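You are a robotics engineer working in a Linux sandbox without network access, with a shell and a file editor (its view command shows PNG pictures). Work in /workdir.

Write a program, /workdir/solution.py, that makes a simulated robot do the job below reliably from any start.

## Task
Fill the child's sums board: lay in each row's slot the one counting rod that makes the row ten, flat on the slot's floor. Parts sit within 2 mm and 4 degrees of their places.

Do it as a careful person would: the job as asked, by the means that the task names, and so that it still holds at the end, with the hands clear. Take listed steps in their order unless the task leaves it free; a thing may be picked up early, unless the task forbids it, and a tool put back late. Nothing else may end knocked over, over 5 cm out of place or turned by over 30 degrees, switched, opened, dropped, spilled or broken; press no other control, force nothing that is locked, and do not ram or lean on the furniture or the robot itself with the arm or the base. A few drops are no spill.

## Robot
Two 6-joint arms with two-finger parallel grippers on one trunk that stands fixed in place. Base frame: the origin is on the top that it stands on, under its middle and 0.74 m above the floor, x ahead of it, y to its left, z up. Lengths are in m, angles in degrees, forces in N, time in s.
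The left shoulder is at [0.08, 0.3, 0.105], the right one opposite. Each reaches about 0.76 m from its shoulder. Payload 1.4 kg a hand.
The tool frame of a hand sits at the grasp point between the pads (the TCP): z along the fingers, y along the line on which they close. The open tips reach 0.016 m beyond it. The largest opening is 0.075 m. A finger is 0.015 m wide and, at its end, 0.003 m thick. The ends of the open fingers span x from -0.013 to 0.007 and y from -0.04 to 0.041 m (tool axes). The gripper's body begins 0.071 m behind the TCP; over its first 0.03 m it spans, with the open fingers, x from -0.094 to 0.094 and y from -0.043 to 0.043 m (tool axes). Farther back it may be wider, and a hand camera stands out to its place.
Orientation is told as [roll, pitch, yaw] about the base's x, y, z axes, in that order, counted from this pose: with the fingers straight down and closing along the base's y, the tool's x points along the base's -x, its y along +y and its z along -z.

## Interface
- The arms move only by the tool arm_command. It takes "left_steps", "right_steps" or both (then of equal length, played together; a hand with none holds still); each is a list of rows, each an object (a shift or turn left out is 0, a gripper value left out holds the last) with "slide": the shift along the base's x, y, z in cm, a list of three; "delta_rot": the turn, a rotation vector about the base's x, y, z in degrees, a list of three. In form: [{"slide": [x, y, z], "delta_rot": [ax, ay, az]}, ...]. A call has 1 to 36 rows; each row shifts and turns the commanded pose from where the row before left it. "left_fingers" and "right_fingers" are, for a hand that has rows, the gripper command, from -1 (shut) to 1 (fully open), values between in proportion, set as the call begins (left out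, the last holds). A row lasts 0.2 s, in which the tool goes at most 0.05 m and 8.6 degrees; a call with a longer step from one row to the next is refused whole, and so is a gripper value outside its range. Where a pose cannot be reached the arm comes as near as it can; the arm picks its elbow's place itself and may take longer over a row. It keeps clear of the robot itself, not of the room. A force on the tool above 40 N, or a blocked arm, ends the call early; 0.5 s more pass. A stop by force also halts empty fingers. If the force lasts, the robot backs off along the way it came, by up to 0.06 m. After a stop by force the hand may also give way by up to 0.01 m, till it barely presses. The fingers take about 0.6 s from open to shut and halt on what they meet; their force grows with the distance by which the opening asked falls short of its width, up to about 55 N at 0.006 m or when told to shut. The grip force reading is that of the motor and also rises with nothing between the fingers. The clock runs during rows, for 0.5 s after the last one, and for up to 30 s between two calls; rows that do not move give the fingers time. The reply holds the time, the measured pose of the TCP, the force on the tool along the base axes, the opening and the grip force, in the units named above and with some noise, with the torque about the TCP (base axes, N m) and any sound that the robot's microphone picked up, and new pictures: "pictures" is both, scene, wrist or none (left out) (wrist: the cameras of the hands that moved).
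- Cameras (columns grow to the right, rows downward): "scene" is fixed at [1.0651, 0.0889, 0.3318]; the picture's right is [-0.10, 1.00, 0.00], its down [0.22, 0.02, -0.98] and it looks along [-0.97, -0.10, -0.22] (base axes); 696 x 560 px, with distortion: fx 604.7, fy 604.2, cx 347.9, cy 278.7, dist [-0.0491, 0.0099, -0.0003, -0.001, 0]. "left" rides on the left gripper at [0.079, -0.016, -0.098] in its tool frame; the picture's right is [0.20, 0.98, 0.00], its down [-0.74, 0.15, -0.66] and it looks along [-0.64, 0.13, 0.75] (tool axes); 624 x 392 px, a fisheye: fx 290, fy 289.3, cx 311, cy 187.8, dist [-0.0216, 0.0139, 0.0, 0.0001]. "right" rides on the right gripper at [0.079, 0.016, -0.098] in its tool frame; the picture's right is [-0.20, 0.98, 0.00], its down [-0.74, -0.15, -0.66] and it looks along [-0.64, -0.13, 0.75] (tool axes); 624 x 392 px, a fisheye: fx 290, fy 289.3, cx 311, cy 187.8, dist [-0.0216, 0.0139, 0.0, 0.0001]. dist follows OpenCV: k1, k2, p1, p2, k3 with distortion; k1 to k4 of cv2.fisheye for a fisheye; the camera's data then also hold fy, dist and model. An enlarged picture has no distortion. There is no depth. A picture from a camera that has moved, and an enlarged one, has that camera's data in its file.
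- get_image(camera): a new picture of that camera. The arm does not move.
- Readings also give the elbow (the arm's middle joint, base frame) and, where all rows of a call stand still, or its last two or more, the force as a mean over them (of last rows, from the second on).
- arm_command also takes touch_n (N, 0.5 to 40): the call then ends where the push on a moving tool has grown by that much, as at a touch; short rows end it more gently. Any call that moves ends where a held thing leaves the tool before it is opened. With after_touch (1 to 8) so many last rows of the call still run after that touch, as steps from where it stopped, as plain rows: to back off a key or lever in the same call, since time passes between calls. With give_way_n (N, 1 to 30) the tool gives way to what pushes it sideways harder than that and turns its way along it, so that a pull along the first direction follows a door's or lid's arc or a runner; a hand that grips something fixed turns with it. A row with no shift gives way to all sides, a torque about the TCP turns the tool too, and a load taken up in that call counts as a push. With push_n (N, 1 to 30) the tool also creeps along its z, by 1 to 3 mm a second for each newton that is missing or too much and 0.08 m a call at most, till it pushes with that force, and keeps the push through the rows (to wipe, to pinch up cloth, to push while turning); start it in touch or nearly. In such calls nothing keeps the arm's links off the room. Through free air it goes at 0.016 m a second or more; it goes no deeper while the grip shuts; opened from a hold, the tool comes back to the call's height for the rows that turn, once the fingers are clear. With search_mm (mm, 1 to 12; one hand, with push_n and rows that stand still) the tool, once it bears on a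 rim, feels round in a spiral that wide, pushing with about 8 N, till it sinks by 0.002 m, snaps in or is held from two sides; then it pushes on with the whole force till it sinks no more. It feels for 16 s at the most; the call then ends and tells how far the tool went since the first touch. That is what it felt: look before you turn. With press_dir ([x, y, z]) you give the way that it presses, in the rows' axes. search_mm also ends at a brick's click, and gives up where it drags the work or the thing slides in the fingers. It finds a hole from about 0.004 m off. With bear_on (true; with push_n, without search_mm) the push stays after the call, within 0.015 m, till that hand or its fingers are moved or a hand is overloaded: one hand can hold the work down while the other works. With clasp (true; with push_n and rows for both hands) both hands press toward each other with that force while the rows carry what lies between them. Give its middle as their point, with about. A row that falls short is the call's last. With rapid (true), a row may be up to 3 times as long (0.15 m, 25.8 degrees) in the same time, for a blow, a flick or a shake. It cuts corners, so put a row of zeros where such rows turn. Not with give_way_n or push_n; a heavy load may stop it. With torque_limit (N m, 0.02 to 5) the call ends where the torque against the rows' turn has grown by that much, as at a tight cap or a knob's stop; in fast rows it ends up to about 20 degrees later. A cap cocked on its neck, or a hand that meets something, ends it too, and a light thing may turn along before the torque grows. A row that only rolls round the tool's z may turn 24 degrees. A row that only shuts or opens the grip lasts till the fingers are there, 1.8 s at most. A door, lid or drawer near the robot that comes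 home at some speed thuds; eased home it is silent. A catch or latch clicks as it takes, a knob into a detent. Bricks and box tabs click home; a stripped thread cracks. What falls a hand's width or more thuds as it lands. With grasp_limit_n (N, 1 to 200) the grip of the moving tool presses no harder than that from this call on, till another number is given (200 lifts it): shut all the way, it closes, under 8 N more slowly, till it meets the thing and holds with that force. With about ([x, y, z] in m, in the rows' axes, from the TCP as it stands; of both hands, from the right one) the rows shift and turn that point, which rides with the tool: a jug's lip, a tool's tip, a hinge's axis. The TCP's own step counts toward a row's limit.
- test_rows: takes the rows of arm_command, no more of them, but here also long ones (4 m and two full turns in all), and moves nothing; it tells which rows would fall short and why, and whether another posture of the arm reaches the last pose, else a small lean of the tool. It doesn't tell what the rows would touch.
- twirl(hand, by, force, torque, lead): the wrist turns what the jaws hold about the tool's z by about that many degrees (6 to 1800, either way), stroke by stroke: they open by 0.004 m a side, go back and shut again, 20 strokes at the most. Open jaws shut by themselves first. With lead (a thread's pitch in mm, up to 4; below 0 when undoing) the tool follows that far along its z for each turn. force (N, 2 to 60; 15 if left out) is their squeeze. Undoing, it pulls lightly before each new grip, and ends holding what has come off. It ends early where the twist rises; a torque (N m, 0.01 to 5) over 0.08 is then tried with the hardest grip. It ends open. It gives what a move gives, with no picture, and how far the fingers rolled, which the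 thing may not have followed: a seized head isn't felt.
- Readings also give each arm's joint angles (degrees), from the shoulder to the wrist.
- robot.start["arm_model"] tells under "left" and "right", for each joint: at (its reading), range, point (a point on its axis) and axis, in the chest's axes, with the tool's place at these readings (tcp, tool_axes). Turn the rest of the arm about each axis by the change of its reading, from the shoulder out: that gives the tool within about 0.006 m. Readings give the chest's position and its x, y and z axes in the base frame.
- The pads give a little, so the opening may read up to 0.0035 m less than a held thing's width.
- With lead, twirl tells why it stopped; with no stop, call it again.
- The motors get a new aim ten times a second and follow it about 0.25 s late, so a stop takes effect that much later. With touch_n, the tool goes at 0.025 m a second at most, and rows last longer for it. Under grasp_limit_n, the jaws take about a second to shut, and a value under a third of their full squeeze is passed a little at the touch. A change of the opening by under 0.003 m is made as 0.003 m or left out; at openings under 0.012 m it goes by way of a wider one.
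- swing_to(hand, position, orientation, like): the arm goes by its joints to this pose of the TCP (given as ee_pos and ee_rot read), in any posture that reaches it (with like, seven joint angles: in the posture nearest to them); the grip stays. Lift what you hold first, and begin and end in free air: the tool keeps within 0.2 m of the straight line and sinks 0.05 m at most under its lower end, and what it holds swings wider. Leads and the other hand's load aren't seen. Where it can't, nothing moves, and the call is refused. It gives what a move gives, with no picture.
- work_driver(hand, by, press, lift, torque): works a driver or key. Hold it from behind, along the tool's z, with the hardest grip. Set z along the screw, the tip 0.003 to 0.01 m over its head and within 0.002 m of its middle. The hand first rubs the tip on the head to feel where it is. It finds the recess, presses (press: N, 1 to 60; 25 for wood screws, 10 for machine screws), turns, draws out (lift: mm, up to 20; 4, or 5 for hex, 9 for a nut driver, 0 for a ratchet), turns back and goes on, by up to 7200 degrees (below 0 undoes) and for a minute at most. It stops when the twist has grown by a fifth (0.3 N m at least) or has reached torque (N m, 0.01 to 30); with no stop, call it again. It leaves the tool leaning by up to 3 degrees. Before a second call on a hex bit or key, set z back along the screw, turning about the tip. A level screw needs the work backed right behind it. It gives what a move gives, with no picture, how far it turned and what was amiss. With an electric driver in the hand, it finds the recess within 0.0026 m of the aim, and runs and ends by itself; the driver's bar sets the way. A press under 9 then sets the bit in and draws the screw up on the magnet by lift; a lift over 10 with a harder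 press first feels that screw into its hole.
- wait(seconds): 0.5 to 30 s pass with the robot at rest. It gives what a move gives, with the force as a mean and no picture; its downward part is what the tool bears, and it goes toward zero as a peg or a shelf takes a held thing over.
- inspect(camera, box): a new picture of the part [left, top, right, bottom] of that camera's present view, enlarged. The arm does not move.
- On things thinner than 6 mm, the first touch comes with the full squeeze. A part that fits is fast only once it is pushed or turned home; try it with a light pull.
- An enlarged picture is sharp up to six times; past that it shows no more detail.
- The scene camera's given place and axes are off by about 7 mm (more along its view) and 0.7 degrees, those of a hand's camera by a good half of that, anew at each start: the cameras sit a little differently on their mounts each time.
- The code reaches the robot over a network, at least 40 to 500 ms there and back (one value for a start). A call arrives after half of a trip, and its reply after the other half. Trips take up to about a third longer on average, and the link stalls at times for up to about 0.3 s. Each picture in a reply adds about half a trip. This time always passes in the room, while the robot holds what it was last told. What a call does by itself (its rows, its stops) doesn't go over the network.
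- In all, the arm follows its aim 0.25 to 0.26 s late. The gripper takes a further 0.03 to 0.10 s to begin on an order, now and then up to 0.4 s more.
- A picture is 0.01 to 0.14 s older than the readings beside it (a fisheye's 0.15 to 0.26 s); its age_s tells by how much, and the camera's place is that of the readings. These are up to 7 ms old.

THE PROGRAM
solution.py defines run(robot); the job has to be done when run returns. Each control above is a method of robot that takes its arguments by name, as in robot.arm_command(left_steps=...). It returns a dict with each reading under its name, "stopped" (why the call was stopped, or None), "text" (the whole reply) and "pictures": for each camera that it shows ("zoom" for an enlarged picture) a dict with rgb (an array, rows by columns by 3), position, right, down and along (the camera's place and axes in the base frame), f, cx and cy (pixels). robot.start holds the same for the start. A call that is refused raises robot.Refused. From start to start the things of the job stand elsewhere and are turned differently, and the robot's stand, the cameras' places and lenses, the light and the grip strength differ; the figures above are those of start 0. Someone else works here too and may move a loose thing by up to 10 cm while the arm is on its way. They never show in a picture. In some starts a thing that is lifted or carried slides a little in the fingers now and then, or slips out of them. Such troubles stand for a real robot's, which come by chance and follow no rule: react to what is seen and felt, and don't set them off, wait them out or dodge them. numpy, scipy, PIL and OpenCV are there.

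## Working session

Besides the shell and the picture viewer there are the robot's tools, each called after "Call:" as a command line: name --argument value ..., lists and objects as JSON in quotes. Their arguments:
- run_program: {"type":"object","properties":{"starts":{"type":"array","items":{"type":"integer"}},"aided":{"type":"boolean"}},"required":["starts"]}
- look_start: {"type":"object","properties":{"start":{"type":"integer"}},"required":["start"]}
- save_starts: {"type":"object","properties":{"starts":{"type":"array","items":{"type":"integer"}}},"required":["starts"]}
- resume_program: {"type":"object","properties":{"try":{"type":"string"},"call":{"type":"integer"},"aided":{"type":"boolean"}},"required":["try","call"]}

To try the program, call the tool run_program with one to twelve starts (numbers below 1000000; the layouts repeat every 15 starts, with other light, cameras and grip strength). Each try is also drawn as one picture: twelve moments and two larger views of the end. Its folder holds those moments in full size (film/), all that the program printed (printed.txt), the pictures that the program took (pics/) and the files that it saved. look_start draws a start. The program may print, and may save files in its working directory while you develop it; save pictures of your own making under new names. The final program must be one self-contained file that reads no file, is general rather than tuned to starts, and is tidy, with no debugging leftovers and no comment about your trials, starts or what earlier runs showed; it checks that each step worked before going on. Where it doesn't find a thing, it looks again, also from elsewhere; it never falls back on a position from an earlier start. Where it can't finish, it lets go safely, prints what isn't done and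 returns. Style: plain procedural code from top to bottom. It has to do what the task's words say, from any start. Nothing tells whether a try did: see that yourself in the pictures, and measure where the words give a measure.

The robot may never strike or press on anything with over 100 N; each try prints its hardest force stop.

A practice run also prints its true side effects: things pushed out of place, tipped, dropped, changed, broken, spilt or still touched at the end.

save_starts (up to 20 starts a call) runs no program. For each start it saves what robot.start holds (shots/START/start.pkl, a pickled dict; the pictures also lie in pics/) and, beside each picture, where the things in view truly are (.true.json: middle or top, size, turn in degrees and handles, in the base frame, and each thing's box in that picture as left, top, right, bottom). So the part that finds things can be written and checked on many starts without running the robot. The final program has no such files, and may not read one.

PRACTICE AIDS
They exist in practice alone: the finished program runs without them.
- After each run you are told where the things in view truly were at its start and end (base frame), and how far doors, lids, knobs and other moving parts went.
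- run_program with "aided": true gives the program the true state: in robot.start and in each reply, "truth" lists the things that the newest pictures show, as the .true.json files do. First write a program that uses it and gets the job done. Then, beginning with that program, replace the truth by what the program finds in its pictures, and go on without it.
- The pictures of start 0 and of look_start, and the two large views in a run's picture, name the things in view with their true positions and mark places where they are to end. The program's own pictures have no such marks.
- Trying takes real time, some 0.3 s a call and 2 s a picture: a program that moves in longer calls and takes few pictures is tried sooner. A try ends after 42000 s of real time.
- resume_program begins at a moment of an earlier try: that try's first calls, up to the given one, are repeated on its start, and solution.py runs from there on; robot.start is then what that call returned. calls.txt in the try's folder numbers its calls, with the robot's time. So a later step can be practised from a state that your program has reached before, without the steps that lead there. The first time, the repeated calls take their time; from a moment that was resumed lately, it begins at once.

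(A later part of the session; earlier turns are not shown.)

View /workdir/start0/pics/000_scene.png

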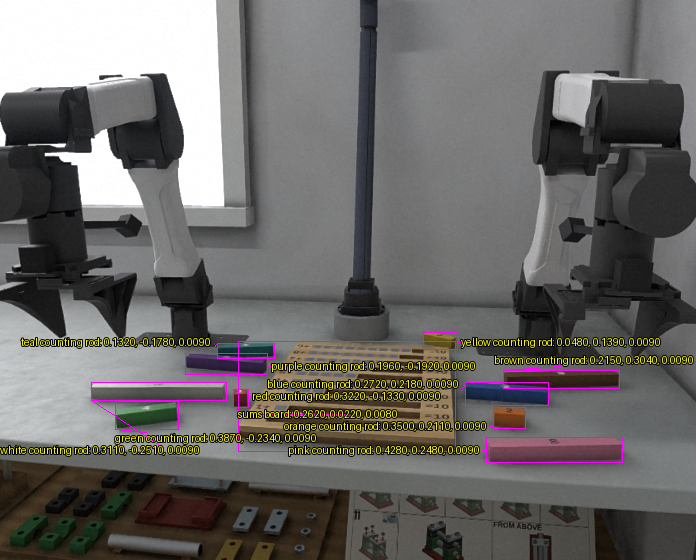

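```bash
cd /workdir && ls runs && cat runs/009_start0/notes.txt | cut -c1-220 | head -90; ls runs/009_start0; cat truth.py sheet.py
```

```text
002_start11
003_start0
004_start0
005_start14
005_start2
005_start20
005_start27
005_start8
005_start9
007_start0
008_start0
008_start1
009_start0
010_start0
011_start0
find 14 [1, 2, 3, 4, 5, 6, 7, 8, 9, 10] missing [] fingers [5, 5]
ROD 10 15 ('right', 0.8, 'turn', 180, 180, 'pitch', 0, 'reach', 0.055, 'side', -1)
  held 22 [0.0, 0.1, -0.4, 0.1, -0.2, -0.2]
 took 10 22 (16.9, [0.0, 0.1, -0.4, -1.3, -0.2, -1.1])
  held 23 [-0.0, -0.0, -0.0, 0.1, -0.0, 0.2]
  glide 24 near [-3.7, -6.0, 4.7] far [-5.3, 13.4] roll,pitch [14.6, 2.8] F [-0.4, -0.1, 0.4] TRUE [-2, -3, 15] 3 14 15
  held 24 [-0.0, -0.0, 0.1, 0.1, -0.1, 0.0]
  bear 25 near [-3.0, -4.9, -3.3] far [-3.9, 4.3] roll,pitch [14.9, 2.4] F [1.0, 0.5, 2.8] TRUE [-3, -3, 7] -3 4 15
  bear 26 near [-3.5, -4.0, -4.3] far [-3.5, 3.7] roll,pitch [14.7, 2.6] F [-1.5, -0.3, 8.9] TRUE [-3, -3, 7] -4 4 15
  bear 27 near [2.8, -2.5, -5.9] far [-2.0, 0.1] roll,pitch [14.3, 1.9] F [0.9, 8.1, 3.3] TRUE [0, -2, 5] -4 0 15
  bear 28 near [5.4, -3.7, -2.8] far [-4.9, -5.7] roll,pitch [14.4, -1.0] F [-2.3, 0.5, 5.3] TRUE [0, -2, 5] -4 0 15
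  bear 29 near [3.2, 2.4, -6.8] far [2.6, -8.6] roll,pitch [14.1, -0.6] F [8.1, 4.3, 6.1] TRUE [0, 2, 2] -7 -3 15
  bear 30 near [0.8, 4.2, -6.8] far [5.0, -8.2] roll,pitch [-0.9, -0.4] F [-0.8, -1.2, 7.9] TRUE [0, 0, 0] -7 -7 0
  bear 31 near [0.7, 1.0, -7.0] far [0.8, -7.0] roll,pitch [-0.5, -0.0] F [-0.7, 1.4, -0.2] TRUE [0, 0, 0] -7 -7 0
ROD 9 36 ('left', 7.1, 'turn', 0, 0, 'pitch', 0, 'reach', 0.055, 'side', 1)
  held 41 [0.0, -0.0, -0.0, 0.2, -0.4, 0.5]
 took 9 41 (16.9, [0.0, 0.3, -0.0, -1.5, -0.4, 1.3])
  held 42 [0.0, -0.0, -0.1, -0.0, 0.0, 0.2]
  glide 43 near [-5.0, -4.8, 3.7] far [-3.6, 12.0] roll,pitch [15.0, 3.0] F [0.9, 0.5, 0.9] TRUE [-2, 0, 17] 5 16 15
  held 43 [0.0, -0.0, -0.1, 0.2, -0.0, 0.3]
  glide 44 near [-4.1, -4.5, 3.2] far [-3.2, 10.9] roll,pitch [14.8, 2.8] F [-1.7, 0.5, -1.2] TRUE [-2, 0, 18] 5 17 15
  held 44 [0.0, -0.0, -0.0, -0.1, 0.0, 0.3]
  bear 45 near [-4.0, -5.0, -4.7] far [-3.7, 2.7] roll,pitch [14.9, 2.7] F [-1.4, -0.4, 2.7] TRUE [-2, 0, 8] -4 7 15
  bear 46 near [-4.3, -4.3, -5.5] far [-3.1, 2.4] roll,pitch [14.7, 2.8] F [1.1, -3.9, 7.6] TRUE [-2, 0, 8] -4 7 15
  bear 47 near [1.8, -1.5, -6.2] far [0.3, 0.1] roll,pitch [14.4, 2.3] F [1.1, -6.2, 3.7] TRUE [1, 1, 8] -4 7 15
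  bear 48 near [3.2, -2.1, -4.8] far [-1.7, -6.7] roll,pitch [14.0, -0.6] F [-0.7, -1.7, 3.8] TRUE [1, 1, 5] -4 1 15
  bear 49 near [-0.1, 1.4, -5.7] far [2.5, -5.5] roll,pitch [14.2, 0.1] F [5.7, -2.3, 3.1] TRUE [1, 2, 6] -3 1 15
  bear 50 near [-1.3, 3.1, -7.3] far [4.2, -6.5] roll,pitch [-0.6, 0.3] F [0.6, 0.6, 6.6] TRUE [1, 1, 3] -4 -4 0
  bear 51 near [-0.2, 0.5, -6.7] far [0.9, -6.0] roll,pitch [-0.2, 0.3] F [-0.9, 0.8, -0.8] TRUE [1, 1, 3] -4 -4 0
ROD 8 55 ('left', 0.0, 'turn', 0, 0, 'pitch', 0, 'reach', 0.055, 'side', 1)
  held 60 [0.0, -0.1, -0.1, 0.2, -0.0, 0.4]
 took 8 60 (16.9, [0.0, -0.3, -0.1, 2.0, -0.0, 0.5])
  held 61 [0.0, -0.1, 0.0, 0.2, 0.1, 0.4]
  glide 62 near [-3.8, -5.2, 4.0] far [-3.2, 11.0] roll,pitch [15.0, 2.9] F [-0.1, 0.6, 1.0] TRUE [-2, -2, 16] 4 15 15
  held 62 [0.0, -0.1, 0.0, 0.2, 0.1, 0.4]
  bear 63 near [-3.2, -6.3, -2.4] far [-4.2, 4.0] roll,pitch [15.1, 2.6] F [-0.3, -0.6, 5.1] TRUE [-2, -2, 9] -3 8 15
  bear 64 near [-3.8, -5.0, -3.5] far [-3.5, 3.3] roll,pitch [14.8, 2.8] F [0.1, 1.2, 5.1] TRUE [-2, -2, 9] -4 8 15
  bear 65 near [2.7, -2.9, -3.7] far [-1.8, 2.1] roll,pitch [14.5, 2.3] F [1.1, -8.3, 4.3] TRUE [2, 0, 9] -4 8 15
  bear 66 near [4.2, -1.2, -5.2] far [-1.7, -8.0] roll,pitch [14.4, -1.1] F [-1.4, 0.0, 4.1] TRUE [1, 1, 3] -6 -1 15
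  bear 67 near [1.1, 1.6, -5.7] far [1.8, -6.9] roll,pitch [14.5, -0.5] F [7.5, -2.8, 2.6] TRUE [1, 1, 4] -5 -1 15
  bear 68 near [0.1, 3.7, -7.8] far [3.9, -8.1] roll,pitch [-1.0, -0.1] F [0.2, 0.6, 6.1] TRUE [1, 0, 1] -7 -6 0
  bear 69 near [0.9, 0.1, -7.1] far [-0.3, -7.4] roll,pitch [-0.3, -0.1] F [-1.2, 0.9, -2.5] TRUE [1, -1, 1] -7 -6 0
ROD 7 74 ('right', 1.9, 'turn', 180, 180, 'pitch', 0, 'reach', 0.055, 'side', -1)
 took 7 75 None
  !! 77 test_rows None ['left hand would fall short: row 6, 7, 8, 9, 10, 11, 12, 13, 14, 15, 16 (row 6: the arm would meet the other arm; short by 0.045 m and 5.0 degrees; another posture of the arm reaches the last pose
  !! 78 test_rows None ['left hand would fall short: row 6, 7, 8 (row 6: the arm would meet the other arm; short by 0.045 m and 5.0 degrees; another posture of the arm reaches the last pose)']
  !! 79 test_rows None ['left hand would fall short: row 6, 7, 8, 9 (row 6: the arm would meet the other arm; short by 0.066 m and 8.0 degrees; another posture of the arm reaches the last pose)']
  !! 80 test_rows None ['left hand would fall short: row 6, 7, 8 (row 6: the arm would meet the other arm; short by 0.066 m and 8.0 degrees; another posture of the arm reaches the last pose)']
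  !! 81 test_rows None ['left hand would fall short: row 6, 7, 8 (row 6: the arm would meet the other arm; short by 0.016 m and 2.0 degrees; another posture of the arm reaches the last pose)']
  !! 82 test_rows None ['left hand would fall short: row 6, 7, 8 (row 6: the arm would meet the other arm; short by 0.016 m and 2.0 degrees; another posture of the arm reaches the last pose)']
  !! 83 test_rows None ['left hand would fall short: row 6, 7, 8, 9, 10, 11 (row 6: the arm would meet the other arm; short by 0.029 m and 4.0 degrees; another posture of the arm reaches the last pose)']
  !! 84 test_rows None ['left hand would fall short: row 6, 7, 8, 9 (row 6: the arm would meet the other arm; short by 0.029 m and 4.0 degrees; another posture of the arm reaches the last pose)']
  !! 85 test_rows None ['left hand would fall short: row 6, 7, 8, 9, 10 (row 6: the arm would meet the other arm; short by 0.034 m and 4.0 degrees; another posture of the arm reaches the last pose)']
  !! 86 test_rows None ['left hand would fall short: row 6, 7, 8 (row 6: the arm would meet the other arm; short by 0.034 m and 4.0 degrees; another posture of the arm reaches the last pose)']
ROD 7 87 ('right', 10.3, 'turn', 180, 180, 'pitch', 0, 'reach', 0.055, 'side', -1)
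  held 93 [-0.0, -0.1, 0.1, 0.2, -0.0, 0.0]
 took 7 93 (16.9, [-0.0, -0.6, 0.1, 1.0, -0.0, -0.8])
  held 94 [-0.0, -0.0, -0.1, 0.1, -0.2, 0.2]
  glide 95 near [-6.3, -4.9, 7.4] far [-3.8, 14.8] roll,pitch [15.1, 3.4] F [0.0, -0.1, 0.8] TRUE [-5, -1, 20] 7 18 15
  held 95 [-0.0, -0.0, -0.0, 0.1, 0.0, 0.3]
  bear 96 near [-4.4, -4.3, -3.8] far [-2.9, 3.2] roll,pitch [15.0, 3.3] F [-0.3, -1.0, 1.9] TRUE [-4, 0, 9] -4 7 15
  bear 97 near [-4.7, -3.5, -4.6] far [-2.3, 2.6] roll,pitch [14.8, 3.3] F [-0.1, -0.2, 4.9] TRUE [-4, 0, 9] -4 7 15
  bear 98 near [2.0, -2.2, -5.5] far [-1.3, -0.2] roll,pitch [14.7, 2.5] F [-2.0, 5.0, 3.9] TRUE [0, 1, 8] -4 6 15
  bear 99 near [3.8, -2.2, -6.6] far [-3.0, -8.5] roll,pitch [14.0, -0.9] F [-0.4, -1.4, 2.6] TRUE [0, 2, 2] -7 -2 14
  bear 100 near [2.3, 1.2, -7.5] far [1.3, -8.5] roll,pitch [14.0, -0.4] F [6.5, 2.3, 3.2] TRUE [0, 2, 2] -7 -2 15
  bear 101 near [-0.6, 5.0, -8.4] far [5.6, -8.0] roll,pitch [-1.3, 0.2] F [-0.7, -3.8, 6.0] TRUE [0, 1, 0] -7 -7 1
  bear 102 near [-0.5, 1.1, -7.4] far [0.9, -6.5] roll,pitch [-0.8, 0.4] F [-0.6, 0.5, -0.5] TRUE [0, 0, 1] -6 -6 1
ROD 6 107 ('left', 0.0, 'turn', 0, 0, 'pitch', 0, 'reach', 0.05399999999999999, 'side', 1)
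  held 112 [-0.0, -0.0, -0.1, -1.1, -0.2, 0.4]
 took 6 112 (17.2, [-0.0, 0.0, -0.1, -0.8, -0.2, 1.4])
  held 113 [-0.1, 0.0, -0.1, -0.1, -0.1, 0.0]
  glide 114 near [-3.8, -4.2, 3.9] far [-3.8, 10.2] roll,pitch [14.9, 3.3] F [-1.7, 2.5, -0.3] TRUE [-1, 0, 16] 4 15 16
  held 114 [0.0, 0.0, 0.0, 0.2, 0.1, 0.5]
  glide 115 near [-3.5, -6.2, 4.3] far [-4.8, 10.4] roll,pitch [15.0, 3.3] F [-1.6, 1.7, -1.0] TRUE [-1, -3, 17] 4 15 16
  held 115 [0.0, -0.0, 0.0, 0.2, 0.1, 0.4]
  bear 116 near [-3.0, -7.6, -2.4] far [-6.3, 3.5] roll,pitch [15.2, 3.2] F [0.5, 0.1, 1.6] TRUE [0, -3, 9] -3 7 16
  bear 117 near [-3.5, -6.7, -3.1] far [-5.6, 3.0] roll,pitch [15.2, 3.3] F [0.8, 0.2, 5.3] TRUE [0, -3, 9] -3 7 16
  bear 118 near [1.6, -3.8, -3.6] far [-2.7, 2.1] roll,pitch [14.9, 3.1] F [-0.2, -5.3, 1.5] TRUE [2, -1, 9] -4 8 16
  bear 119 near [2.4, -3.9, -4.0] far [-3.8, -5.5] roll,pitch [14.8, -0.8] F [0.1, -0.4, 4.2] TRUE [1, 0, 5] -4 0 15
  bear 120 near [-0.5, 0.8, -5.1] far [1.4, -4.7] roll,pitch [14.7, 0.3] F [6.9, -0.4, 2.7] TRUE [1, 2, 5] -5 1 15
  bear 121 near [-0.8, 2.9, -6.6] far [3.3, -5.9] roll,pitch [-0.5, 0.4] F [0.7, 1.6, 7.2] TRUE [1, 1, 2] -6 -4 1
  bear 122 near [-0.5, -0.5, -5.1] far [-0.3, -4.7] roll,pitch [0.1, 0.3] F [-0.9, 0.7, -1.5] TRUE [1, 0, 3] -5 -3 1
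  !! 126 test_rows None ["left hand would fall short: row 4 (row 4: the arm would meet the robot's body; short by 0.042 m and 0.0 degrees; another posture of the arm reaches the last pose)"]
  !! 127 test_rows None ["left hand would fall short: row 4 (row 4: the arm would meet the robot's body; short by 0.042 m and 0.0 degrees; another posture of the arm reaches the last pose)"]
  !! 128 test_rows None ['left hand would fall short: row 3, 4, 5 (row 3: the arm would meet the other arm; short by 0.003 m and 0.0 degrees; another posture of the arm reaches the last pose)']
  !! 129 test_rows None ['left hand would fall short: row 3, 4, 5 (row 3: the arm would meet the other arm; short by 0.003 m and 0.0 degrees; another posture of the arm reaches the last pose)']
  !! 130 test_rows None ["left hand would fall short: row 4 (row 4: the arm would meet the robot's body; short by 0.021 m and 0.0 degrees; another posture of the arm reaches the last pose)"]
  !! 131 test_rows None ["left hand would fall short: row 4 (row 4: the arm would meet the robot's body; short by 0.021 m and 0.0 degrees; another posture of the arm reaches the last pose)"]
  !! 132 test_rows None ['left hand would fall short: row 4, 5, 6 (row 4: the arm would meet the other arm; short by 0.014 m and 1.0 degrees; another posture of the arm reaches the last pose)']
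  !! 133 test_rows None ['left hand would fall short: row 4, 5, 6 (row 4: the arm would meet the other arm; short by 0.014 m and 1.0 degrees; another posture of the arm reaches the last pose)']
calls.txt
film
film.png
log.pkl
notes.txt
pics
printed.txt
solution.py
import json
N="red orange yellow green teal blue purple pink brown white".split()
def truth(s):
    T={}
    for c in ('scene','left','right'):
        for t in json.load(open(f'/workdir/shots/{s%15}/pics/000_{c}.true.json'))['things']:
            n=t['name'].split()[0]
            if n=='sums': T[0]=t['centre'][:2]+[t['yaw']]
            elif n in N: T[N.index(n)+1]=t['centre'][:2]+[t['yaw']]
    return T
import cv2,numpy as np
def sheet(ims,cols,name='v/a.png',scale=1,gain=False):
    h=max(i.shape[0] for i in ims);w=max(i.shape[1] for i in ims);rows=(len(ims)+cols-1)//cols
    M=np.zeros((rows*h,cols*w,3),np.uint8)
    for n,i in enumerate(ims):
        if i.ndim==2: i=np.dstack([i]*3)
        M[n//cols*h:n//cols*h+i.shape[0],n%cols*w:n%cols*w+i.shape[1]]=i
    if scale!=1: M=cv2.resize(M,None,fx=scale,fy=scale,interpolation=cv2.INTER_AREA if scale<1 else cv2.INTER_CUBIC)
    cv2.imwrite('/workdir/'+name,M[...,::-1])
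```

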